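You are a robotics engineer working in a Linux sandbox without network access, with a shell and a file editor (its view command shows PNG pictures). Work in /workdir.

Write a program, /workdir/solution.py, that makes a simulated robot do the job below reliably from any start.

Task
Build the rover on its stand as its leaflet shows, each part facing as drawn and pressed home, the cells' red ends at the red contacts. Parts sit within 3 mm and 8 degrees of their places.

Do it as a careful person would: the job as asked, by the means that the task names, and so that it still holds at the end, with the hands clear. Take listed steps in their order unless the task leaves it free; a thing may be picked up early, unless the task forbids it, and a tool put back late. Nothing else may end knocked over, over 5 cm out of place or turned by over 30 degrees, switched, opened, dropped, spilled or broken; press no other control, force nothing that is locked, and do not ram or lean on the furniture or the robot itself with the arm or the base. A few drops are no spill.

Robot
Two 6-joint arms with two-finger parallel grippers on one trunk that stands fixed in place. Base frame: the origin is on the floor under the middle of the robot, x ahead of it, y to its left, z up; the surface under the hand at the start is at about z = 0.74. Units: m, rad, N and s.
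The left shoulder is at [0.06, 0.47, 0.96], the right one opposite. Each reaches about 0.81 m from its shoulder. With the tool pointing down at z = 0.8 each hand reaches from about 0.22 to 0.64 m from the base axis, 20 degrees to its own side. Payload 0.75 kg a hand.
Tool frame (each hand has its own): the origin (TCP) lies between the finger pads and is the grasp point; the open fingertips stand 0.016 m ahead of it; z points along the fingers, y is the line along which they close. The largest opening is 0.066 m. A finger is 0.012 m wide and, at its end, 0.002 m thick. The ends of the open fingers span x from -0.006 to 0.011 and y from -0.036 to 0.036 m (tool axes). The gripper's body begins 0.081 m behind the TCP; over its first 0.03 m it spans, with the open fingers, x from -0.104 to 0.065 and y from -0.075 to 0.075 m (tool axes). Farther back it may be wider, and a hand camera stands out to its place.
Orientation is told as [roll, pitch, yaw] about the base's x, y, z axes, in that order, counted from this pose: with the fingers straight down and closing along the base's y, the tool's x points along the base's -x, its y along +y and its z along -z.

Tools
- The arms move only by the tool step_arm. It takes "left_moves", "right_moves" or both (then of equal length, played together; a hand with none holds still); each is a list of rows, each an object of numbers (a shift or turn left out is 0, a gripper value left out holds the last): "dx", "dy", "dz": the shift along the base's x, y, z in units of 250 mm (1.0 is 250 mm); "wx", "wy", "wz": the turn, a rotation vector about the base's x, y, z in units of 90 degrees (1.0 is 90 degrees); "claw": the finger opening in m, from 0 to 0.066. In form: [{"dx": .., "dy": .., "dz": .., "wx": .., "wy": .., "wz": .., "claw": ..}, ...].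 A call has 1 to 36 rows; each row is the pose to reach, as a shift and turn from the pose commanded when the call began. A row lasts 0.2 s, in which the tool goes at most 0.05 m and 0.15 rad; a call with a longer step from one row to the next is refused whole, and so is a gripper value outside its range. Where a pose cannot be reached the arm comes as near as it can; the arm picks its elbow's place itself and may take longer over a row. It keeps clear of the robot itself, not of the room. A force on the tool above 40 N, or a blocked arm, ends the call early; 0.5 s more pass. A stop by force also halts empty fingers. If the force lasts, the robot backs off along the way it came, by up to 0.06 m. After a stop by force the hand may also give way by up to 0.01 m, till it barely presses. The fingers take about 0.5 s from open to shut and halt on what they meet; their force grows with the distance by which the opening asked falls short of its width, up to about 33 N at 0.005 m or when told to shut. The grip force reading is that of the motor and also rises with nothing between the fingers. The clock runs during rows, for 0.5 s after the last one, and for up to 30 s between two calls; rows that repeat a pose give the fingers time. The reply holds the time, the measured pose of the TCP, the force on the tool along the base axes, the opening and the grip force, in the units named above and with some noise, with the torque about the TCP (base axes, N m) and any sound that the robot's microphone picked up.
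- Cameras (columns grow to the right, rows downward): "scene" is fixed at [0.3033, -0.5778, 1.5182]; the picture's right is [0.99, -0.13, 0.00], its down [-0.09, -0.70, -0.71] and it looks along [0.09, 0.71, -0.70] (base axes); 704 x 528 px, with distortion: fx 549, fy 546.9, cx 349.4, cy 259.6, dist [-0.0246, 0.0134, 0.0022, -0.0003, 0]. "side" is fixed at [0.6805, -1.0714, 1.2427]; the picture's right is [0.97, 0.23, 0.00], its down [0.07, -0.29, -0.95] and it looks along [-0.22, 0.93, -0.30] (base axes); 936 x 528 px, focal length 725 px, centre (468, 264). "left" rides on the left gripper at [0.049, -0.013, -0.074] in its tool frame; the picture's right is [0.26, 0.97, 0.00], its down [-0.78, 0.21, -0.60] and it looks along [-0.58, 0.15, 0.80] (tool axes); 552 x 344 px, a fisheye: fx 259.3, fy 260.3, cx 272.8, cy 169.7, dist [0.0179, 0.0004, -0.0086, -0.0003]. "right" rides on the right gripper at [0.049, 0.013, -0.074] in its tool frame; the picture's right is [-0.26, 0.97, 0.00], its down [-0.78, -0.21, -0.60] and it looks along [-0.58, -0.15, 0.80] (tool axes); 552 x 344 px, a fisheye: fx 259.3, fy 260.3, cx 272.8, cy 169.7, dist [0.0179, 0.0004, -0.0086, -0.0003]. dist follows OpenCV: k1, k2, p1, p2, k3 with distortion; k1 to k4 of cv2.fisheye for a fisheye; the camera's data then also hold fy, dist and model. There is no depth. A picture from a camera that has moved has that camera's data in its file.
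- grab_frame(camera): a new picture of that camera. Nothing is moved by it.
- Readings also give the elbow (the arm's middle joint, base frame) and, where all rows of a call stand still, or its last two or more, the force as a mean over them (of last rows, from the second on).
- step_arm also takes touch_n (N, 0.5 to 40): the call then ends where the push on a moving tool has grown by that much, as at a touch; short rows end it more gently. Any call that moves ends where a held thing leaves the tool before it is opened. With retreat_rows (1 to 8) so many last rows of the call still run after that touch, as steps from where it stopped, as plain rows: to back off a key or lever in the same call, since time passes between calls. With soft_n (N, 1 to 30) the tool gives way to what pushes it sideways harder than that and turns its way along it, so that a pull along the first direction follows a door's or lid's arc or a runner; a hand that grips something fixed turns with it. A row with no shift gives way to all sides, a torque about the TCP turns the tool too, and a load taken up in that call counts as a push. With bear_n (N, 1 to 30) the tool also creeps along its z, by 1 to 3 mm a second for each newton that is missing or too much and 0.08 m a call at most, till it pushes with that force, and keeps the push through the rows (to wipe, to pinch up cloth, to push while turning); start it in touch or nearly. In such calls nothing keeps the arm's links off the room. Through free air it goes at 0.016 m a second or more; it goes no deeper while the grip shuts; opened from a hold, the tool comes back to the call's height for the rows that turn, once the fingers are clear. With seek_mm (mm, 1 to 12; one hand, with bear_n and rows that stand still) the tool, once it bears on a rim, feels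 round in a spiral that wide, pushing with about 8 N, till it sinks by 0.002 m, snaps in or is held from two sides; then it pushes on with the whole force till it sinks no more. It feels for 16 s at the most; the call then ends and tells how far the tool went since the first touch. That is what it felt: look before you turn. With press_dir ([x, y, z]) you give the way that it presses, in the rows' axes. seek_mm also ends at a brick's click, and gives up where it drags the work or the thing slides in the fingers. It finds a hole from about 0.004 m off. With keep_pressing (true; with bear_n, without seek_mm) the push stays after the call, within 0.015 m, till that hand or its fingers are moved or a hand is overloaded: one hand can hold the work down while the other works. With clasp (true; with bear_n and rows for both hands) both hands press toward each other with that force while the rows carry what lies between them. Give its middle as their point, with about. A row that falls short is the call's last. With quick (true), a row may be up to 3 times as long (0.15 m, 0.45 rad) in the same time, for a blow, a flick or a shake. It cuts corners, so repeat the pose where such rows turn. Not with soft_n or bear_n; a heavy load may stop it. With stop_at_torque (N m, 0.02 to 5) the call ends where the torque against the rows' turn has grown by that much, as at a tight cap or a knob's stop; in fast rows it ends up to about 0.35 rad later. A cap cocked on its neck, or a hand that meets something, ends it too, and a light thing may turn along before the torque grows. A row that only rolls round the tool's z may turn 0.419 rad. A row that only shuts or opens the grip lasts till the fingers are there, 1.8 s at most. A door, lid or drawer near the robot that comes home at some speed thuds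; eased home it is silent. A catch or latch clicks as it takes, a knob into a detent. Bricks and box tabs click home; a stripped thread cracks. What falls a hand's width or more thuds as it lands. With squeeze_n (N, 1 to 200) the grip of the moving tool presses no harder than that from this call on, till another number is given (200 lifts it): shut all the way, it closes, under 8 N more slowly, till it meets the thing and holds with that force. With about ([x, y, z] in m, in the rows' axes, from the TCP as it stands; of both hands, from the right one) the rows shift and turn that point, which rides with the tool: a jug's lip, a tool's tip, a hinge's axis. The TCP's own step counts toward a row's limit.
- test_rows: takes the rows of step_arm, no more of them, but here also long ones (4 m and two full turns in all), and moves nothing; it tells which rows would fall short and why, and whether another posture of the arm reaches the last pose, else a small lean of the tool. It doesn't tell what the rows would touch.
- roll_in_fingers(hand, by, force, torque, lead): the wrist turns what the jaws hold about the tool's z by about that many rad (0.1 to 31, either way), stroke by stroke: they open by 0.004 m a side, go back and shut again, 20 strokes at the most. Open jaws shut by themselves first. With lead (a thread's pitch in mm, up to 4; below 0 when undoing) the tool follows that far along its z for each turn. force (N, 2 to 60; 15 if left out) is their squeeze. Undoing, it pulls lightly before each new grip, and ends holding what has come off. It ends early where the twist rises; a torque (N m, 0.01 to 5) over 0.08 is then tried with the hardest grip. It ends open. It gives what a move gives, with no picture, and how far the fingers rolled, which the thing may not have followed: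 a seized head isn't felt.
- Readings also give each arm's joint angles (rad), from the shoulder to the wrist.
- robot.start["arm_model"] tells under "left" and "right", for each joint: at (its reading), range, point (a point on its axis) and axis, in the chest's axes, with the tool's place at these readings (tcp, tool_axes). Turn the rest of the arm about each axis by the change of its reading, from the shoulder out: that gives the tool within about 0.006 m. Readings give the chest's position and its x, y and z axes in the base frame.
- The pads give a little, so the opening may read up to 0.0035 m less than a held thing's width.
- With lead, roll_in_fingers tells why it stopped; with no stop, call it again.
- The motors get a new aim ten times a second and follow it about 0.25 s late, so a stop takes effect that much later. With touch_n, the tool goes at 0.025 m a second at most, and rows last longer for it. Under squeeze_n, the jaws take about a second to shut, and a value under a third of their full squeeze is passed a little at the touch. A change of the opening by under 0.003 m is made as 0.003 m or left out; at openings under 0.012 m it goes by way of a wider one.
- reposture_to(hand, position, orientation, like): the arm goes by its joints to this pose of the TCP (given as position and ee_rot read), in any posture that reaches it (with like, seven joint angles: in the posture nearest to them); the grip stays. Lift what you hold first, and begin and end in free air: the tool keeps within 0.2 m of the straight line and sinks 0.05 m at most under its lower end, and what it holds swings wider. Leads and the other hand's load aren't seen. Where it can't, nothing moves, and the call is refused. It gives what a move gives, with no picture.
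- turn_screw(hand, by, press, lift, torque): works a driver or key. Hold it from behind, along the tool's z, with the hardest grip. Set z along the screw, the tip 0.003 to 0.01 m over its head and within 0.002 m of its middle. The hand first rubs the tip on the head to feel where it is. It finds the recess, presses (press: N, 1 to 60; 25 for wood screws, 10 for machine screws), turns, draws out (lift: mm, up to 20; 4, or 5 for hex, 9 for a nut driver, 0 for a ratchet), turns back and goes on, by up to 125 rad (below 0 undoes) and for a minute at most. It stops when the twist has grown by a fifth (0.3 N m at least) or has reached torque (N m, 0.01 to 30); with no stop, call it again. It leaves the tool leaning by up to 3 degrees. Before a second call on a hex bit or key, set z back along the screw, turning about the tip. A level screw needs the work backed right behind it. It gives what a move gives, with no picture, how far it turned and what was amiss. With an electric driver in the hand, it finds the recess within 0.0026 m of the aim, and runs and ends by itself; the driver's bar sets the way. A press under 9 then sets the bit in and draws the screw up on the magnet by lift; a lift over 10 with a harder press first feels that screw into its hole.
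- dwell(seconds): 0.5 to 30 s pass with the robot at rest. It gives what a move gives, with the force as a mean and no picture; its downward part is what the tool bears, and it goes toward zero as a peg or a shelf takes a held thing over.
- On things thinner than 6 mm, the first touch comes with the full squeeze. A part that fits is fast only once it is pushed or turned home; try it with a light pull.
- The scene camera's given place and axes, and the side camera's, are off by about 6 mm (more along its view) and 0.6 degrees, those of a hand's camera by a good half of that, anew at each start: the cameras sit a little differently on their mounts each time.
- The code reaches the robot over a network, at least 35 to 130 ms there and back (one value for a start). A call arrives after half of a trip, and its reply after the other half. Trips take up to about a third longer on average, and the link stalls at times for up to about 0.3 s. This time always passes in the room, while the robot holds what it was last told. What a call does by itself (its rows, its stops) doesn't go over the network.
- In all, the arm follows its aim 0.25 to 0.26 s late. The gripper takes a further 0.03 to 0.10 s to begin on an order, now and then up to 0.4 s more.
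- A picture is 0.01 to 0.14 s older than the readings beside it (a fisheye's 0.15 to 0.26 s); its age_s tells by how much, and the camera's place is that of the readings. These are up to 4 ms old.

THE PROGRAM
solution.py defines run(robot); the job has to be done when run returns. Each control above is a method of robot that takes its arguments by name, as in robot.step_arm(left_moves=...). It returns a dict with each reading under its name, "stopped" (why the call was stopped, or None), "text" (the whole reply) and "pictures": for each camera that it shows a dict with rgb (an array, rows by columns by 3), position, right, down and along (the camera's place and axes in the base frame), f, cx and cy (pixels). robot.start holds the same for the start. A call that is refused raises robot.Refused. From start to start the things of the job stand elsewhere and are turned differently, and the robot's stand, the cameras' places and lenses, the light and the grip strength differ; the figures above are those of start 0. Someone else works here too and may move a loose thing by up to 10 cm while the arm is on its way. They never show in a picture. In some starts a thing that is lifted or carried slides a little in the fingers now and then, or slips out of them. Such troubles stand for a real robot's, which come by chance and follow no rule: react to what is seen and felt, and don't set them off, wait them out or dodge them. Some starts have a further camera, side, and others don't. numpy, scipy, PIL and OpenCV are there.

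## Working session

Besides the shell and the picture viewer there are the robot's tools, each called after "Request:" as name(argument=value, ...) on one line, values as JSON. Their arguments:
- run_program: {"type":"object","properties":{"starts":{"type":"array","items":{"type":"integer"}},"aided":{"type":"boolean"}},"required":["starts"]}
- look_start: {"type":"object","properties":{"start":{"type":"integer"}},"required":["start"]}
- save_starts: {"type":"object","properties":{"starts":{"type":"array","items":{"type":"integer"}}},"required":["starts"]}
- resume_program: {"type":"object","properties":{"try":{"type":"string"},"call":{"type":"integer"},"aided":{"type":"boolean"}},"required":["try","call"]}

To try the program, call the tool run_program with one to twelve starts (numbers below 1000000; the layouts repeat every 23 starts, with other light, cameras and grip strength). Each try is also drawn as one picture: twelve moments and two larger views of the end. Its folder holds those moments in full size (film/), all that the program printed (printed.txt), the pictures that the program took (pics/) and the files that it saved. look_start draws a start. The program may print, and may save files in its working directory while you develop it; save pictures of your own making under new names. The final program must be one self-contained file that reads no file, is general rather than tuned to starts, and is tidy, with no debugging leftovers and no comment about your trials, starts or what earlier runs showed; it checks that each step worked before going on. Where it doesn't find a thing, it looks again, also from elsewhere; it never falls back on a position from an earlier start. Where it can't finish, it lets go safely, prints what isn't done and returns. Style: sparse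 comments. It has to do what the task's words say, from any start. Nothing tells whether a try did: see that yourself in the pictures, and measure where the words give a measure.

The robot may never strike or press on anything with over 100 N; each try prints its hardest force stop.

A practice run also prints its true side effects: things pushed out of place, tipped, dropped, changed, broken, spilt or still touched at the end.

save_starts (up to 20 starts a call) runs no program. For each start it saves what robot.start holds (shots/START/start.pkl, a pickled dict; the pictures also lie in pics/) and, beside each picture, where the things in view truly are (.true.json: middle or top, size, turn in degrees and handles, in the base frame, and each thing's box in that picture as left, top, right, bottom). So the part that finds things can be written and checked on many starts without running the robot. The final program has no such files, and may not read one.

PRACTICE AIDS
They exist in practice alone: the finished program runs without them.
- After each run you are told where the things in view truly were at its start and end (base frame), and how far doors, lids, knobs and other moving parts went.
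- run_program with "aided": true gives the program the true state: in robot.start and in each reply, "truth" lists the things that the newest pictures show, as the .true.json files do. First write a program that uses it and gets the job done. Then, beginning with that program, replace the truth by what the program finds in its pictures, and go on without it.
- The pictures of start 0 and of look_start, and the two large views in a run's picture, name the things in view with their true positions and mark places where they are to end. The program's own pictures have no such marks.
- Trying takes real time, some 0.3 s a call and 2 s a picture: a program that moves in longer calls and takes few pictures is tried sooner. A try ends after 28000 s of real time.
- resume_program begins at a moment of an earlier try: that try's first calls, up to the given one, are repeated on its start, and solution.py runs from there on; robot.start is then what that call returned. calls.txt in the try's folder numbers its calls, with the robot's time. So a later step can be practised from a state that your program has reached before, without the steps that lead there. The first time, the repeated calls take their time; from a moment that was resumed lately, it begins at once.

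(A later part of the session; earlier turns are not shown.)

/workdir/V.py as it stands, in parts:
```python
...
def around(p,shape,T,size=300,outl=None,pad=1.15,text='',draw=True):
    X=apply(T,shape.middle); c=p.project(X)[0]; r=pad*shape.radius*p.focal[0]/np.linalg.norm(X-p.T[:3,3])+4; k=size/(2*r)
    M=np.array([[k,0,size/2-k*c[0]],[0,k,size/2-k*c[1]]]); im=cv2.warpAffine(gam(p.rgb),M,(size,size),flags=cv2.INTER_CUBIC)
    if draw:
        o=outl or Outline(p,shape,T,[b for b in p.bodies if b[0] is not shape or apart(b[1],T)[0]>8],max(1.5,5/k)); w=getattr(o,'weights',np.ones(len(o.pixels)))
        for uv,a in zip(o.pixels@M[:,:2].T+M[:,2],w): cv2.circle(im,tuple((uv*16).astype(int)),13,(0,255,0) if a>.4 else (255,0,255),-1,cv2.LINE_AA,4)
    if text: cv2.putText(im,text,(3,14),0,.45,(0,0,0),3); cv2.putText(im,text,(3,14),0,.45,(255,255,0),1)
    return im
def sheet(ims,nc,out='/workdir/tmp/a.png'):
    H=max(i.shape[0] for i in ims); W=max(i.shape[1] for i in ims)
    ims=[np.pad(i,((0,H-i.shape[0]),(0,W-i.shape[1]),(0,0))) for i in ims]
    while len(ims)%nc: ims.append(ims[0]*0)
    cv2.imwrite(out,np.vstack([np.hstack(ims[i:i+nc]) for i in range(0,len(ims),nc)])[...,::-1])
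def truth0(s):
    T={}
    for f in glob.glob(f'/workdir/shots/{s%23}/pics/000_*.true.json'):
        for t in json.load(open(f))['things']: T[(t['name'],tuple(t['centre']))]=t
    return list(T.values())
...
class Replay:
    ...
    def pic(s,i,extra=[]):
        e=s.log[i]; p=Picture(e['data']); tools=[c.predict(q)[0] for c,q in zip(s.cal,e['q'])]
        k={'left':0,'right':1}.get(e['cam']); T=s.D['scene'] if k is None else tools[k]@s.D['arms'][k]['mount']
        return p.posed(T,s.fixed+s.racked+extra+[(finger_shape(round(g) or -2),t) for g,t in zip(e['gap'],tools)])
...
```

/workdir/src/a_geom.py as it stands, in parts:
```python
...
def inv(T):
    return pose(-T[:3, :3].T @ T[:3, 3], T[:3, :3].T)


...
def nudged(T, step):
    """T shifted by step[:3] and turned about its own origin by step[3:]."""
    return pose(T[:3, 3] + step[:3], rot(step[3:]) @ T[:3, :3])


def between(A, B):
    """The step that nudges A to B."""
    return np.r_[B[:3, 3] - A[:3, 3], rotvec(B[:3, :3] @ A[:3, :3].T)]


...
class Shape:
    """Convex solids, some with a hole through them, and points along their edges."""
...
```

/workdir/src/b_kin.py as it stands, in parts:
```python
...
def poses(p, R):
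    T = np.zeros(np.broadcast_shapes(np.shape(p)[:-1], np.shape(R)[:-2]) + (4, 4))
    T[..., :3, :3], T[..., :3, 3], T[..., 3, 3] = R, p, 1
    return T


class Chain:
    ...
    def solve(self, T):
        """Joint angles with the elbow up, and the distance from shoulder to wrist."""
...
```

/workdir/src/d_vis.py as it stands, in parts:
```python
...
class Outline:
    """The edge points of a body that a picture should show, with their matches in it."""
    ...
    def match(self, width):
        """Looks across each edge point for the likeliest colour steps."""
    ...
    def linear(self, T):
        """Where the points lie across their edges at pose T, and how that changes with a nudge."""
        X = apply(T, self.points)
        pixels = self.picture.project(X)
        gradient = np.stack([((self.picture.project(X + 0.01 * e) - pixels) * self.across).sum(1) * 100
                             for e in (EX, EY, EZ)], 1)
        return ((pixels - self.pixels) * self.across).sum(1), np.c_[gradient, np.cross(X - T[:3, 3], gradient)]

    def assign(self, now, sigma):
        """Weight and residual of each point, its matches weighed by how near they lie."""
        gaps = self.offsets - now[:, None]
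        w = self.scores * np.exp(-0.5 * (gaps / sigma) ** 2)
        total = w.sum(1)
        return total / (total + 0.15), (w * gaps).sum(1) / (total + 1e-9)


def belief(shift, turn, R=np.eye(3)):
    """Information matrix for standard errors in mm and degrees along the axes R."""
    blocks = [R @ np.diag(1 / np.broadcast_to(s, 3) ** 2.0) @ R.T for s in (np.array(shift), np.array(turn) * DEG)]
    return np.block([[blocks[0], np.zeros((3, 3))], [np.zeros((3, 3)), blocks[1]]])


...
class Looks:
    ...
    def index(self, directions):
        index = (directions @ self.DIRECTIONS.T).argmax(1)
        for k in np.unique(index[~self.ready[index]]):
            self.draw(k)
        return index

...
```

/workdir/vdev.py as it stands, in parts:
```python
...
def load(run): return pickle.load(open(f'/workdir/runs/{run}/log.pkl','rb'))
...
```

```bash
cd /workdir; cat src/g_parts.py t_data.py; cat tmp/t7.py
```

```text
# ---------------------------------------------------------------- parts

class Kind:
    """A kind of part: its shape, telling colours, symmetry about an axis and resting poses."""

    def __init__(self, solids, keys, turns=1, axis=EZ, flips=False):
        self.shape, self.keys, self.axis, self.round = Shape(solids, 0.7), keys, axis, turns > 4
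        shape = self.shape
        self.symmetries = np.array([pose(shape.middle, rot(axis * 2 * np.pi * k / turns) @ flip) @ pose(-shape.middle)
                                    for flip in [np.eye(3), rot(EZ * np.pi)][:1 + flips] for k in range(turns)])
        self.skin = shape.points[np.argsort(shape.lot)[:70]]
        self.corners = shape.vertices[ConvexHull(shape.vertices).vertices]
        mass = shape.halves.prod(1)
        self.centre = mass @ shape.centres / mass.sum()
        planes = hull(self.corners)[0]
        heights = -(planes[:, :3] @ self.centre + planes[:, 3])
        self.downs = np.array([n for n, h in zip(planes[:, :3], heights) if (planes[:, :3] @ n * h - heights).max() < 1e-3])
        self.rests = []
        for down in self.downs:
            if all((self.symmetries[:, :3, :3] @ down @ R[2]).min() > -0.98 for R in self.rests):
                self.rests.append(swing(down, -EZ))

    def lowest(self, Ts):
        return (Ts[..., 2, :3] @ self.corners.T).min(-1) + Ts[..., 2, 3]

    def laid(self, R, spot, floor=0.0):
        """Poses with the given rotations, their middle over a spot and their lowest point on a floor."""
        Ts = poses(spot - R @ self.shape.middle, R)
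        Ts[..., 2, 3] += floor - self.lowest(Ts)
        return Ts

    def unrest(self, Ts):
        """How far poses are from lying flat on the mat, from 0 to 1."""
        tilt = np.arccos(np.clip((-Ts[:, 2, :3] @ self.downs.T).max(1), -1, 1))
        return 1 - np.exp(-(tilt / (10 * DEG)) ** 2 - (self.lowest(Ts) / 5) ** 2)

    def gap(self, A, B):
        """Shift of the middle and turn from pose A to pose B, symmetry aside."""
        traces = np.einsum("ij,kij->k", A[:3, :3].T @ B[:3, :3], self.symmetries[:, :3, :3])
        turn = np.arccos(np.clip((traces.max() - 1) / 2, -1, 1))
        if self.round:
            cosine = (A[:3, :3] @ self.axis) @ (B[:3, :3] @ self.axis)
            turn = np.arccos(min(1, abs(cosine) if len(self.symmetries) > 24 else max(cosine, -1)))
        return np.linalg.norm(apply(A, self.shape.middle) - apply(B, self.shape.middle)), turn

    def distinct(self, Ts, count, shift, turn):
        kept = []
        for T in Ts:
            if len(kept) < count and all((np.array(self.gap(K, T)) > (shift, turn * DEG)).any() for K in kept):
                kept.append(T)
        return np.array(kept)

    def spots(self, pictures, taken, count):
        """Places where the pictures agree on this kind's colours, or on unexplained edges; best first."""
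        x, y = np.meshgrid(np.arange(-220, 341, 4.0), np.arange(-480, 441, 4.0), indexing="ij")
        best, height = np.zeros(x.shape), np.zeros(x.shape)
        maps = [picture.hint(self.keys) for picture in pictures]
        for z in (5, 15, 30, 66, 92):
            points = np.c_[x.ravel(), y.ravel(), np.full(x.size, z)]
            index = np.flatnonzero((np.abs(points[:, :2]) < (125, 60)).all(1) | (z < 50))
            total, weight = np.zeros(x.size), np.zeros(x.size)
            for picture, hint in zip(pictures, maps):
                pixels, reach = picture.project(points[index]), np.linalg.norm(points[index] - picture.T[:3, 3], axis=1)
                shown = picture.inside(pixels) & (sample(picture.backdrop[0], pixels) > reach - 15)
                w = shown * np.minimum(picture.focal[0] / reach, 1)
                total[index] += w * np.sqrt(sample(hint, pixels))
                weight[index] += w
            value = (total / (weight + 0.4)).reshape(x.shape) ** 2 * (1 - z / 400)
            for shape, T in taken:
                near = np.flatnonzero(np.linalg.norm(points - apply(T, shape.middle), axis=1) < shape.radius + 10)
                value.flat[near[shape.distance(apply(inv(T), points[near])) < 8]] = 0
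            value = cv2.GaussianBlur(value, (0, 0), self.shape.radius / 16 + 0.3)
            best, height = np.maximum(best, value), np.where(value > best, z, height)
        found, top = [], best.max()
        while len(found) < count and best.max() > max(0.2 * top, 0.003):
            k = best.argmax()
            found.append(np.array([x.flat[k], y.flat[k], height.flat[k]]))
            best[np.hypot(x - x.flat[k], y - y.flat[k]) < self.shape.radius + 8] = 0
        return found

    def scorer(self, pictures, spot, reach):
        clues = [Clues(picture, spot, self.shape.radius + reach) for picture in pictures]
        support = supporter(self.shape, clues, 1.0 if self.keys else 2.0)
        return lambda Ts, spread: (support(Ts, spread) - 0.12 * self.unrest(Ts)
                                   - 0.05 * np.maximum(-self.lowest(Ts) - 2 - spread / 2, 0))

    def guesses(self, score, spot, doubt, known=()):
        """Likely poses of a loose part whose middle is about doubt mm from a spot; the best comes first."""
        R = (about(2, np.arange(36) * 10 * DEG)[:, None] @ np.array(self.rests)).reshape(-1, 3, 3)
        R = np.concatenate([np.resize(R, (1300, 3, 3)), Rotation.random(900, random_state=RANDOM).as_matrix()])
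        Ts = self.laid(R, spot + RANDOM.normal(size=(len(R), 3)) * doubt * 0.6)
        lift = np.maximum(spot[2] - Ts[:, 2, :3] @ self.shape.middle - Ts[:, 2, 3], 0)
        Ts[:, 2, 3] += lift * (RANDOM.random(len(Ts)) < 0.4)
        size = max(2.5, self.shape.radius / 6)
        Ts = self.distinct(Ts[np.argsort(-score(Ts, max(size, doubt / 2)))[:200]], 14, 2.5 * size, 28)
        Ts = np.concatenate([Ts, np.reshape(known, (-1, 4, 4))])
        turn = min(14, 400 / self.shape.radius)
        Ts = anneal(score, Ts, self.shape.middle, size * np.array([1, 0.8, 0.6, 0.5]), turn * np.array([1, 0.8, 0.6, 0.5]))[0]
        return anneal(score, self.distinct(Ts, 6, size, 15), self.shape.middle, size * np.array([0.5, 0.4, 0.3, 0.2, 0.15]),
                      turn * np.array([0.5, 0.4, 0.3, 0.2, 0.15]), 36)


KINDS = {
    "cell": Kind(cell(), ("lime",), 24, EY),
    "lamp": Kind(lamp(), ("orange",), 24),
    "fuse": Kind(fuse(), ("pink",), 2),
    "computer": Kind(computer(), ("green",)),
    "motor board": Kind(motor_board(), ("red", "blue")),
    "heat sink": Kind(heat_sink(), ("copper",), 4),
    "scanner": Kind(scanner(), ("white",), 24),
    "bumper": Kind(bumper(), ("red",), 2),
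    "mast": Kind(mast(), ()),
    "range sensor": Kind(range_sensor(), ("teal",)),
    "wheel": Kind(wheel(), ("yellow",), 24, EY, True),
}


class Part:
    def __init__(self, name):
        self.name, self.kind = name, KINDS[name]
        self.shape, self.skin = self.kind.shape, self.kind.skin
        self.T = self.holder = self.grip = None
import pickle, time
LOG = []
_pic = Link.picture
def run(robot):
    t0 = time.process_time()
    parts = [Part("cell", cell()) for _ in range(2)] + [Part("wheel", wheel()) for _ in range(4)]
    for k, p in enumerate(parts):
        p.T = pose((-114.8 + 40 * k, 160.9, 4)) if k < 2 else pose((93.5, 172 + 46 * (k - 2), 31))
    b = Bench(robot, parts)
    T0 = robot.start["truth"]
    def picture(self, camera):
        r = self.robot.grab_frame(camera=camera)
        LOG.append(dict(cam=camera, data=r["pictures"][camera], truth=r.get("truth"), q=[a.q for a in b.arms], gap=[a.gap for a in b.arms], tag=TAG[0]))
        return Picture(r["pictures"][camera])
    Link.picture = picture
    TAG = ["setup"]
    try:
        b.set_up()
        print("setup t", b.link.reply["t"], "cpu %.1f" % (time.process_time() - t0), [len(a.calibration.sightings) for a in b.arms], b.easel[0][1][:3, 3].round())
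        eyes = []
        TAG[0] = "survey"
        for arm, spots in zip(b.arms, ([(130, 130), (100, 330), (-100, 280)], [(-90, -150), (150, -130), (150, -330), (-70, -330)])):
            for x, y in spots:
                b.go_to_view(arm, (x, y, 10), 290, elevation=75)
                b.look(arm)
            b.park(arm)
        b.overview()
        things = {}
        for e in LOG:
            for t in e["truth"] or []:
                things[t["name"], tuple(t["centre"])] = t
        w = min([t["centre"] for t in things.values() if t["name"] == "rover wheel"], key=lambda c: c[1])
        c = np.array([w[0] * 1000 - 93, w[1] * 1000 - 172, 740])
        todo = [(t["name"], np.array(t["centre"]) * 1000 - c) for t in things.values() if "wheel" not in t["name"] and "cell" not in t["name"]]
        todo += [("cells", np.array([-95., 161, 24])), ("wheels", np.array([93., 195, 60])), ("chassis", np.array([0., 30, 95])), ("chassis", np.array([0., -30, 95]))]
        todo.sort(key=lambda t: t[1][1])
        last = None
        for name, X in todo:
            costs = [np.min(b.viewpoints(a, X, 140)[1], initial=99) for a in b.arms]
            arm = b.arms[int(np.argmin(costs))]
            if name == "chassis": arm = b.arms[int(X[1] < 0)]
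            if last and last is not arm: b.park(last)
            last = arm; eyes = []; TAG[0] = (name, X)
            for el in (65, 45, 50):
                try:
                    b.go_to_view(arm, X, 170 if name[-4:] in ("mast", "uter", "mper") else 135, elevation=el, unlike=eyes)
                    eyes.append(b.look(arm).T[:3, 3])
                except Trouble as e: print(name, e)
        print("end t", b.link.reply["t"], "cpu %.1f" % (time.process_time() - t0), [len(a.calibration.sightings) for a in b.arms])
    finally:
        pickle.dump(dict(log=LOG, start={k: v for k, v in robot.start.items() if k != "pictures"}, easel=b.easel[0][1], scene=b.scene_camera,
                         arms=[dict(mount=a.mount, shoulder=a.chain.shoulder, heading=a.chain.heading, sightings=a.calibration.sightings) for a in b.arms]), open("log.pkl", "wb"))
exec(open('/workdir/V.py').read())
print({k:len(v.rests) for k,v in KINDS.items()})
out=[]; ims=[]
for run in sys.argv[1:]:
    R=Replay(run)
    for (name,X),idx in groups(R).items():
        K=KINDS[name]; X=np.array(X); P=[R.pic(i) for i in idx]; t=time.time()
        sc=K.scorer(P,X,15); Ts,s=K.guesses(sc,X,5); t1=time.time()-t
        T,info,os=fit_edges(K.shape,Ts[0],[(p,p.bodies) for p in P],belief(3,6),(6,4,2),gap=2)
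        print(run[4:],name,apply(T,K.shape.middle)-X,'tilt %.0f'%(np.arccos(T[2,2])/DEG),s[:3],'w',np.array([o.weights.mean() for o in os]),'t %.1f %.1f'%(t1,time.time()-t))
        out.append((name,run,idx,T)); ims.append((name,around(P[0],K.shape,T,220,os[0],text=f'{len(out)-1} {run[9:]} {name}')))
pickle.dump(out,open('tmp/fits.pkl','wb')); sheet([i for _,i in sorted(ims,key=lambda x:x[0])],8)
```

View /workdir/start0/pics/000_scene.png

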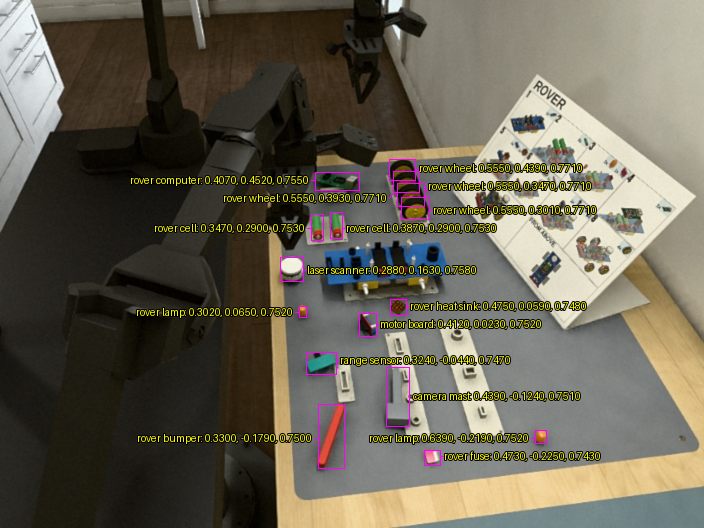

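```bash
cd /workdir; cat vdev.py; ls runs; ls tmp | head -100; python - <<'E'
import pickle
for i,x in enumerate(pickle.load(open('tmp/fits.pkl','rb'))): print(i,x[0],x[1],x[2])
E
```

```text
import pickle,json,time,sys
exec(open('/workdir/src/a_geom.py').read()); exec(open('/workdir/models_dev.py').read()); exec(open('/workdir/src/c_vis.py').read())
np.set_printoptions(precision=2,suppress=True,linewidth=160)
def load(run): return pickle.load(open(f'/workdir/runs/{run}/log.pkl','rb'))
def overlay(p,outlines,sc=3,box=None,g=.6):
    im=cv2.resize((255*(p.rgb/255.)**g).astype(np.uint8),None,fx=sc,fy=sc,interpolation=cv2.INTER_CUBIC)
    for o in outlines:
        w=getattr(o,'weights',np.ones(len(o.pixels)))
        for (u,v),a in zip(o.pixels,w): cv2.circle(im,(int(((u+.5)*sc-.5)*16),int(((v+.5)*sc-.5)*16)),14,(0,255,0) if a>.4 else (255,0,255),-1,cv2.LINE_AA,4)
    if box is not None: im=im[int(box[1]*sc):int(box[3]*sc),int(box[0]*sc):int(box[2]*sc)]
    return im
def sheet(ims,nc,out='/workdir/tmp/a.png'):
    H=max(i.shape[0] for i in ims); W=max(i.shape[1] for i in ims)
    ims=[np.pad(i,((0,H-i.shape[0]),(0,W-i.shape[1]),(0,0))) for i in ims]
    while len(ims)%nc: ims.append(ims[0]*0)
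    cv2.imwrite(out,np.vstack([np.hstack(ims[i:i+nc]) for i in range(0,len(ims),nc)])[...,::-1])

R0=np.diag([-1.,1,-1])
def tool(e,h): return pose(np.array(e[h+'_position'])*1000,Rotation.from_euler('xyz',e[h+'_ee_rot']).as_matrix()@R0)
def last(L,i):
    while 'left_position' not in L[i]: i-=1
    return L[i]
def triang(obs):
    A=np.zeros((3,3));b=np.zeros(3)
    for o,v in obs: M=np.eye(3)-np.outer(v,v); A+=M; b+=M@o
    X=np.linalg.solve(A,b); return X,max(np.linalg.norm(np.cross(X-o,v)) for o,v in obs)
def grid(p,box,sc,g=.55,outlines=[],step=20):
    im=overlay(p,outlines,sc,box,g).copy()
    for u in range(0,1000,step):
        x=int((u+.5-box[0])*sc); cv2.line(im,(x,0),(x,8),(0,255,255),1); cv2.putText(im,str(u),(x-10,22),0,.4,(0,255,255),1)
    for v in range(0,600,step):
        y=int((v+.5-box[1])*sc); cv2.line(im,(0,y),(8,y),(0,255,255),1); cv2.putText(im,str(v),(10,y+5),0,.4,(0,255,255),1)
    return im

def verts(solids): return np.vstack([p for _,o,h in solids for p in (o,h) if p is not None])
def ba(P,free,views,poses,prior,widths=(4,2,2),psig=2.0,intr=False,gap=2.0,verbose=True):
    """views: dict(pic,build,group,others,key); poses: group->T (modified); prior: 6x6 on each pose"""
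    G=list(poses); P0=dict(P); A0=dict(poses); n=len(free); ni=0
    cams=sorted({v.get('cam','') for v in views}) if intr else []; ni=5*len(cams)
    N=n+ni+6*len(G); I0=np.zeros(ni)
    for width in widths:
        cache={}; lines=[]
        for v in views:
            b=v['build']
            if b not in cache:
                so=b(P); V=verts(so); dV=np.array([(verts(b({**P,k:P[k]+1e-4}))-V)*1e4 for k in free]).reshape(n,len(V),3); cache[b]=(Shape(so,.7),dV)
            S,dV=cache[b]; T=poses[v['group']]; p=v['pic']
            o=Outline(p,S,T,v.get('others',[]),gap); v['o']=o
            if not len(o.index): continue
            o.match(width)
            if v.get('sil'): o.scores*=(o.sides[:,0]!=o.sides[:,1])[:,None]*(o.scores>.3)
            now,J=o.linear(T)
            e=S.ends[o.index]; sh=S.share[o.index]; dX=(dV[:,e[:,0]]*(1-sh)+dV[:,e[:,1]]*sh)@T[:3,:3].T
            Jp=(dX*J[None,:,:3]).sum(2).T; cols=list(range(n))
            if intr:
                d=(o.pixels-p.centre); r2=((d/p.focal)**2).sum(1); rad=(d*o.across).sum(1)
                Jp=np.c_[Jp,o.across,o.across*d/260,rad*r2/260]; c=n+5*cams.index(v['cam']); cols+=list(range(c,c+5))
            g=n+ni+6*G.index(v['group']); lines.append((o,now,np.c_[Jp,J],np.array(cols+list(range(g,g+6)))))
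        Pi=np.zeros((N,N)); held=np.zeros(N); Pi[:n,:n]=np.eye(n)/psig**2; held[:n]=[P0[k]-P[k] for k in free]; Pi[n:n+ni,n:n+ni]=np.eye(ni)/4; held[n:n+ni]=-I0
        for i,g in enumerate(G): s=slice(n+ni+6*i,n+ni+6*i+6); Pi[s,s]=prior; held[s]=between(poses[g],A0[g])
        x=np.zeros(N)
        for sigma in np.geomspace(width*.6,max(width*.15,.4),8):
            H=Pi.copy(); b=Pi@(held-x)
            for o,now,J,c in lines:
                w,r=o.assign(now+J@x[c],sigma); w=w/(1+sigma**2); H[np.ix_(c,c)]+=(J.T*w)@J; b[c]+=J.T@(w*r)
            x=x+np.linalg.solve(H,b)
        for i,k in enumerate(free): P[k]=P[k]+x[i]
        for i,g in enumerate(G): poses[g]=nudged(poses[g],x[n+ni+6*i:n+ni+6*i+6])
        I0+=x[n:n+ni]
        for v in views:
            if intr: c=n+5*cams.index(v['cam']); p=v['pic']; p.centre=p.centre+x[c:c+2]; p.focal=p.focal*(1+x[c+2:c+4]/260); p.dist=p.dist+np.eye(len(p.dist))[0]*x[c+4]/260
        for o,now,J,c in lines: o.weights,o.residuals=o.assign(now+J@x[c],.7)
    w=np.concatenate([l[0].weights for l in lines]); r=np.concatenate([l[0].residuals for l in lines]); sd=np.sqrt(np.diag(np.linalg.inv(H)))
    if verbose:
        print('w %.2f rms %.2f'%(w.mean(),np.sqrt((w*r*r).sum()/w.sum())),I0)
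        print(','.join(f'{k}={P[k]:.2f}' for k in free)); print('weak:',[k for k,s in zip(free,sd) if s>.25])

exec(open('/workdir/src/b_kin.py').read())
SIDE={'left':-1,'right':1}; CH={h:Chain(s,[60,-470*s,960]) for h,s in SIDE.items()}
_F={}
def blind(gap,c='blind'):
    k=(round(gap),c)
    if k not in _F: _F[k]=Shape([(c,o,None) for _,o,_ in fingers(PF,k[0] if k[0]>0 else -2.4)],1 if c=='black' else 5)
    return _F[k]
def fit_mount(L,h,idx=None):
    idx=idx or [i for i,e in enumerate(L) if h in e['pictures']][:4]; V=[]
    for i in idx:
        p=Picture(L[i]['pictures'][h]); p.T=nominal_mount(SIDE[h]); g=last(L,i)[h+'_finger_gap']*1000; V.append(dict(pic=p,build=lambda P,g=g:fingers(P,g),group=0,sil=1))
    pp={0:pose()}; ba(dict(PF),[],V,pp,belief(3,.3),(30,16,8,4,2),verbose=False,gap=4)
    return inv(pp[0])@nominal_mount(SIDE[h])
003_start1
004_start0
005_start0
006_start4
007_start4
008_start19
008_start6
008_start8
009_start4
010_start0
010_start13
010_start20
010_start4
a.png
b.png
ba.py
big.py
c.png
crops.py
f.py
f2.py
fake.py
fits.pkl
g.py
h.py
k.py
m.py
mm.py
s1.pkl
s1.py
s2.pkl
s2.py
s3.py
s4.py
s5.py
sag.py
scene_T.pkl
sheet.py
t1.py
t2.py
t3.py
t4.py
t5.py
t6.py
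t7.py
top.py
top2.py
tr.py
tr.txt
0 lamp 010_start13 [17, 18, 19]
1 scanner 010_start13 [20, 21, 22]
2 motor board 010_start13 [23, 24, 25]
3 range sensor 010_start13 [26, 27, 28]
4 lamp 010_start13 [29, 30, 31]
5 bumper 010_start13 [32, 33, 34]
6 fuse 010_start13 [38, 39, 40]
7 mast 010_start13 [41, 42, 43]
8 heat sink 010_start13 [53, 54, 55]
9 computer 010_start13 [56, 57, 58]
10 fuse 010_start0 [17, 18, 19]
11 lamp 010_start0 [20, 21, 22]
12 bumper 010_start0 [23, 24, 25]
13 mast 010_start0 [26, 27, 28]
14 range sensor 010_start0 [29, 30]
15 motor board 010_start0 [31, 32, 33]
16 heat sink 010_start0 [34, 35, 36]
17 lamp 010_start0 [37, 38, 39]
18 scanner 010_start0 [46, 47, 48]
19 computer 010_start0 [55, 56, 57]
20 fuse 010_start4 [17, 18, 19]
21 mast 010_start4 [20, 21, 22]
22 motor board 010_start4 [23, 24, 25]
23 range sensor 010_start4 [26, 27, 28]
24 lamp 010_start4 [29, 30, 31]
25 lamp 010_start4 [32, 33, 34]
26 bumper 010_start4 [35, 36, 37]
27 scanner 010_start4 [38, 39, 40]
28 heat sink 010_start4 [47, 48, 49]
29 range sensor 010_start20 [17, 18, 19]
30 lamp 010_start20 [20, 21, 22]
31 lamp 010_start20 [23, 24, 25]
32 mast 010_start20 [26, 27, 28]
33 heat sink 010_start20 [29, 30, 31]
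34 fuse 010_start20 [32, 33, 34]
35 bumper 010_start20 [35, 36, 37]
36 scanner 010_start20 [44, 45, 46]
37 motor board 010_start20 [47, 48, 49]
38 computer 010_start20 [56, 57, 58]
```

```bash
cd /workdir; cat > tmp/q.py <<'E'
exec(open('/workdir/V.py').read())
seen={}
for s in range(23):
    for t in truth0(s):
        seen.setdefault(t['name'],[]).append((s,t))
for k,v in seen.items():
    print(k,len(v),{a:b for a,b in v[0][1].items() if a not in('name',)})
E
python tmp/q.py
```

```text
rover wheel 92 {'centre': [0.555, 0.439, 0.771], 'size': [0.054, 0.054, 0.02], 'yaw': 0.0, 'tilt': 90, 'foot_top_z': [0.744, 0.798], 'box': [284, 115, 310, 156]}
rover cell 46 {'centre': [0.347, 0.29, 0.753], 'size': [0.065, 0.018, 0.018], 'yaw': -90.0, 'tilt': 10, 'foot_top_z': [0.742, 0.764], 'box': [202, -55, 260, -25]}
rover computer 23 {'centre': [0.407, 0.452, 0.755], 'size': [0.056, 0.088, 0.017], 'yaw': -121.0, 'tilt': 14, 'foot_top_z': [0.74, 0.77], 'box': [299, -2, 378, 74]}
rover heat sink 23 {'centre': [0.475, 0.059, 0.748], 'size': [0.02, 0.02, 0.016], 'yaw': -136.0, 'tilt': 0, 'foot_top_z': [0.74, 0.756], 'box': [64, 30, 73, 41]}
motor board 23 {'centre': [0.412, 0.023, 0.752], 'size': [0.04, 0.024, 0.019], 'yaw': 110.0, 'tilt': 93, 'foot_top_z': [0.739, 0.764], 'box': [45, -20, 79, 10]}
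rover fuse 23 {'centre': [0.473, -0.225, 0.743], 'size': [0.019, 0.005, 0.02], 'yaw': -89.0, 'tilt': 90, 'foot_top_z': [0.74, 0.745]}
rover lamp 46 {'centre': [0.302, 0.065, 0.752], 'size': [0.014, 0.014, 0.024], 'yaw': 10.0, 'tilt': 0, 'foot_top_z': [0.74, 0.764], 'box': [80, -85, 107, -62]}
laser scanner 23 {'centre': [0.288, 0.163, 0.758], 'size': [0.042, 0.042, 0.036], 'yaw': 95.0, 'tilt': 0, 'foot_top_z': [0.74, 0.776], 'box': [117, -112, 179, -64]}
camera mast 23 {'centre': [0.439, -0.124, 0.751], 'size': [0.034, 0.027, 0.102], 'yaw': -9.0, 'tilt': 85, 'foot_top_z': [0.733, 0.769], 'box': [-1, -11, 39, 36]}
range sensor 23 {'centre': [0.324, -0.044, 0.747], 'size': [0.045, 0.015, 0.032], 'yaw': 17.0, 'tilt': 90, 'foot_top_z': [0.74, 0.755], 'box': [24, -74, 69, -25]}
rover bumper 23 {'centre': [0.33, -0.179, 0.75], 'size': [0.1, 0.012, 0.02], 'yaw': -114.0, 'tilt': 0, 'foot_top_z': [0.74, 0.76]}
```

```bash
cd /workdir; cat > BA.py <<'E'
exec(open('/workdir/V.py').read())
MODELS='/workdir/src/c_models.py'
def fsource(name):
    s=open(MODELS).read(); m=re.search(r'def %s\(.*?(?=\n\n\n|\Z)'%name,s,re.S); return m.group(0)
LIT=r'(?<![\d.])(\d+\.\d\d)(?![\d])'
def parametric(name):
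    src=fsource(name); keys=list(dict.fromkeys(re.findall(LIT,src)))
    g=dict(globals()); exec(re.sub(LIT,lambda m:f'P["{m.group(1)}"]',src).replace(f'def {name}(',f'def f(P'),g)
    return g['f'],{k:float(k) for k in keys}
def write_back(name,P):
    s=open(MODELS).read(); src=fsource(name); used={}; 
    for k,v in P.items():
        while '%.2f'%v in used.values(): v+=.01
        used[k]='%.2f'%v
    open(MODELS,'w').write(s.replace(src,re.sub(LIT,lambda m:used[m.group(1)],src)))
def verts(solids): return np.vstack([p for _,o,h,*_ in solids for p in (o,h) if p is not None])
def ba(name,views,poses,prior,widths=(4,3,2,2),psig=1.5,gap=2.0,fixed=(),slack=None):
    """views: dict(pic,group,others); each view has its own pose tied to its group's by slack"""
    build,P=parametric(name); free=[k for k in P if k not in fixed]; P0=dict(P); A0=dict(poses); n=len(free); G=list(poses)
    N=n+6*len(G)+6*len(views); slack=belief(.5,.25) if slack is None else slack
    for v in views: v['T']=poses[v['group']]
    for width in widths:
        so=build(P); V=verts(so); dV=np.array([(verts(build({**P,k:P[k]+1e-4}))-V)*1e4 for k in free]).reshape(n,len(V),3); S=Shape(so,.7); lines=[]
        for j,v in enumerate(views):
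            T=v['T']; o=Outline(v['pic'],S,T,v['others'],gap); v['o']=o
            if not len(o.index): continue
            o.match(width); now,J=o.linear(T)
            e=S.ends[o.index]; sh=S.share[o.index]; dX=(dV[:,e[:,0]]*(1-sh)+dV[:,e[:,1]]*sh)@T[:3,:3].T
            g=n+6*len(G)+6*j; lines.append((o,now,np.c_[(dX*J[None,:,:3]).sum(2).T,J],np.r_[np.arange(n),np.arange(g,g+6)]))
        Pi=np.zeros((N,N)); b0=np.zeros(N); Pi[:n,:n]=np.eye(n)/psig**2; b0[:n]=np.array([P0[k]-P[k] for k in free])/psig**2
        for i,g in enumerate(G): s=slice(n+6*i,n+6*i+6); Pi[s,s]+=prior; b0[s]+=prior@between(poses[g],A0[g])
        for j,v in enumerate(views):
            i=G.index(v['group']); s=slice(n+6*i,n+6*i+6); g=n+6*len(G)+6*j; t=slice(g,g+6); d=between(poses[v['group']],v['T'])
            Pi[s,s]+=slack; Pi[t,t]+=slack; Pi[s,t]-=slack; Pi[t,s]-=slack; b0[s]+=slack@d; b0[t]-=slack@d
        x=np.zeros(N)
        for sigma in np.geomspace(width*.6,max(width*.15,.4),8):
            H=Pi.copy(); b=b0-Pi@x
            for o,now,J,c in lines:
                w,r=o.assign(now+J@x[c],sigma); w=w/(1+sigma**2); H[np.ix_(c,c)]+=(J.T*w)@J; b[c]+=J.T@(w*r)
            x=x+np.linalg.solve(H,b)
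        for i,k in enumerate(free): P[k]+=x[i]
        for i,g in enumerate(G): poses[g]=nudged(poses[g],x[n+6*i:n+6*i+6])
        for j,v in enumerate(views): g=n+6*len(G)+6*j; v['T']=nudged(v['T'],x[g:g+6])
        for o,now,J,c in lines: o.weights,o.residuals=o.assign(now+J@x[c],.7)
    w=np.concatenate([l[0].weights for l in lines]); r=np.concatenate([l[0].residuals for l in lines]); sd=np.sqrt(np.diag(np.linalg.inv(H)))
    print(name,'w %.2f rms %.2f'%(w.mean(),np.sqrt((w*r*r).sum()/w.sum())),' '.join(f'{k}>{P[k]:.2f}'+('?' if s>.25 else '') for k,s in zip(free,sd)))
    return P,Shape(build(P),.7)
RUNS={}
def replay(run):
    if run not in RUNS: RUNS[run]=Replay(run)
    return RUNS[run]
def part_views(name):
    views=[];poses={}
    for k,(n,run,idx,T) in enumerate(pickle.load(open('/workdir/tmp/fits.pkl','rb'))):
        if n!=name: continue
        poses[k]=T
        for i in idx: p=replay(run).pic(i); views.append(dict(pic=p,group=k,others=p.bodies))
    return views,poses
E
cat > tmp/u1.py <<'E'
exec(open('/workdir/BA.py').read())
ims=[]
for name in sys.argv[1].split(','):
    V,Ps=part_views(name)
    for v in V: ims.append(around(v['pic'],KINDS[name].shape,Ps[v['group']],int(sys.argv[2]),draw=False,pad=1.0))
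sheet(ims,int(sys.argv[3]))
E
python tmp/u1.py "fuse,range sensor" 250 6
```

```text
(no output)
```

View /workdir/tmp/a.png

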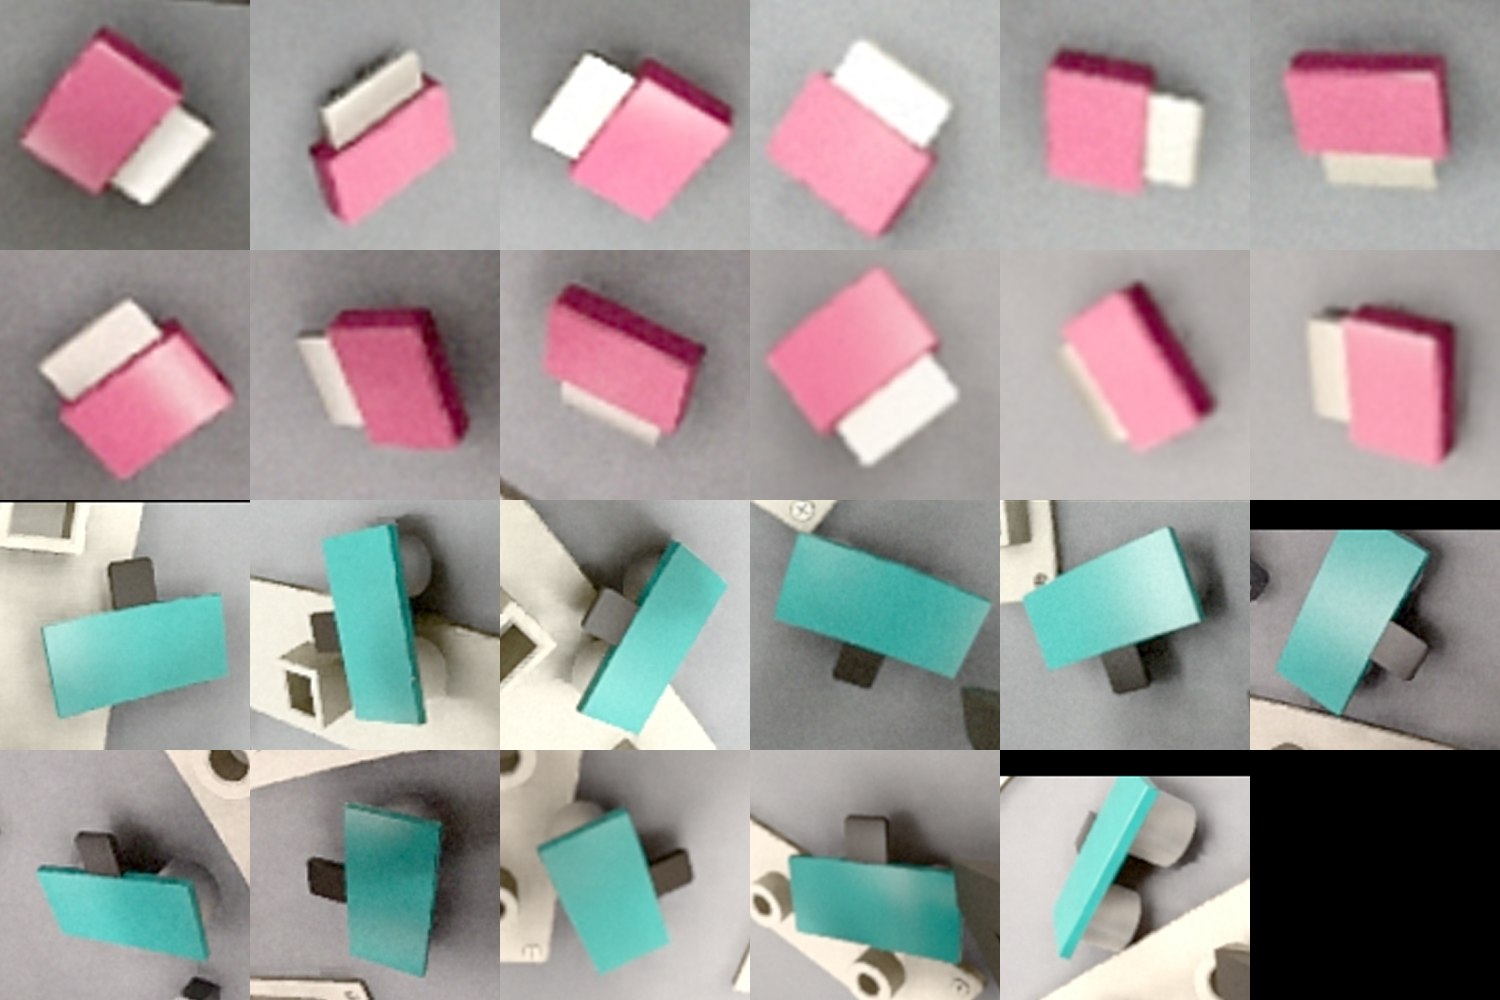

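```bash
cd /workdir; python tmp/u1.py "motor board,computer" 300 5
```

```text
(no output)
```

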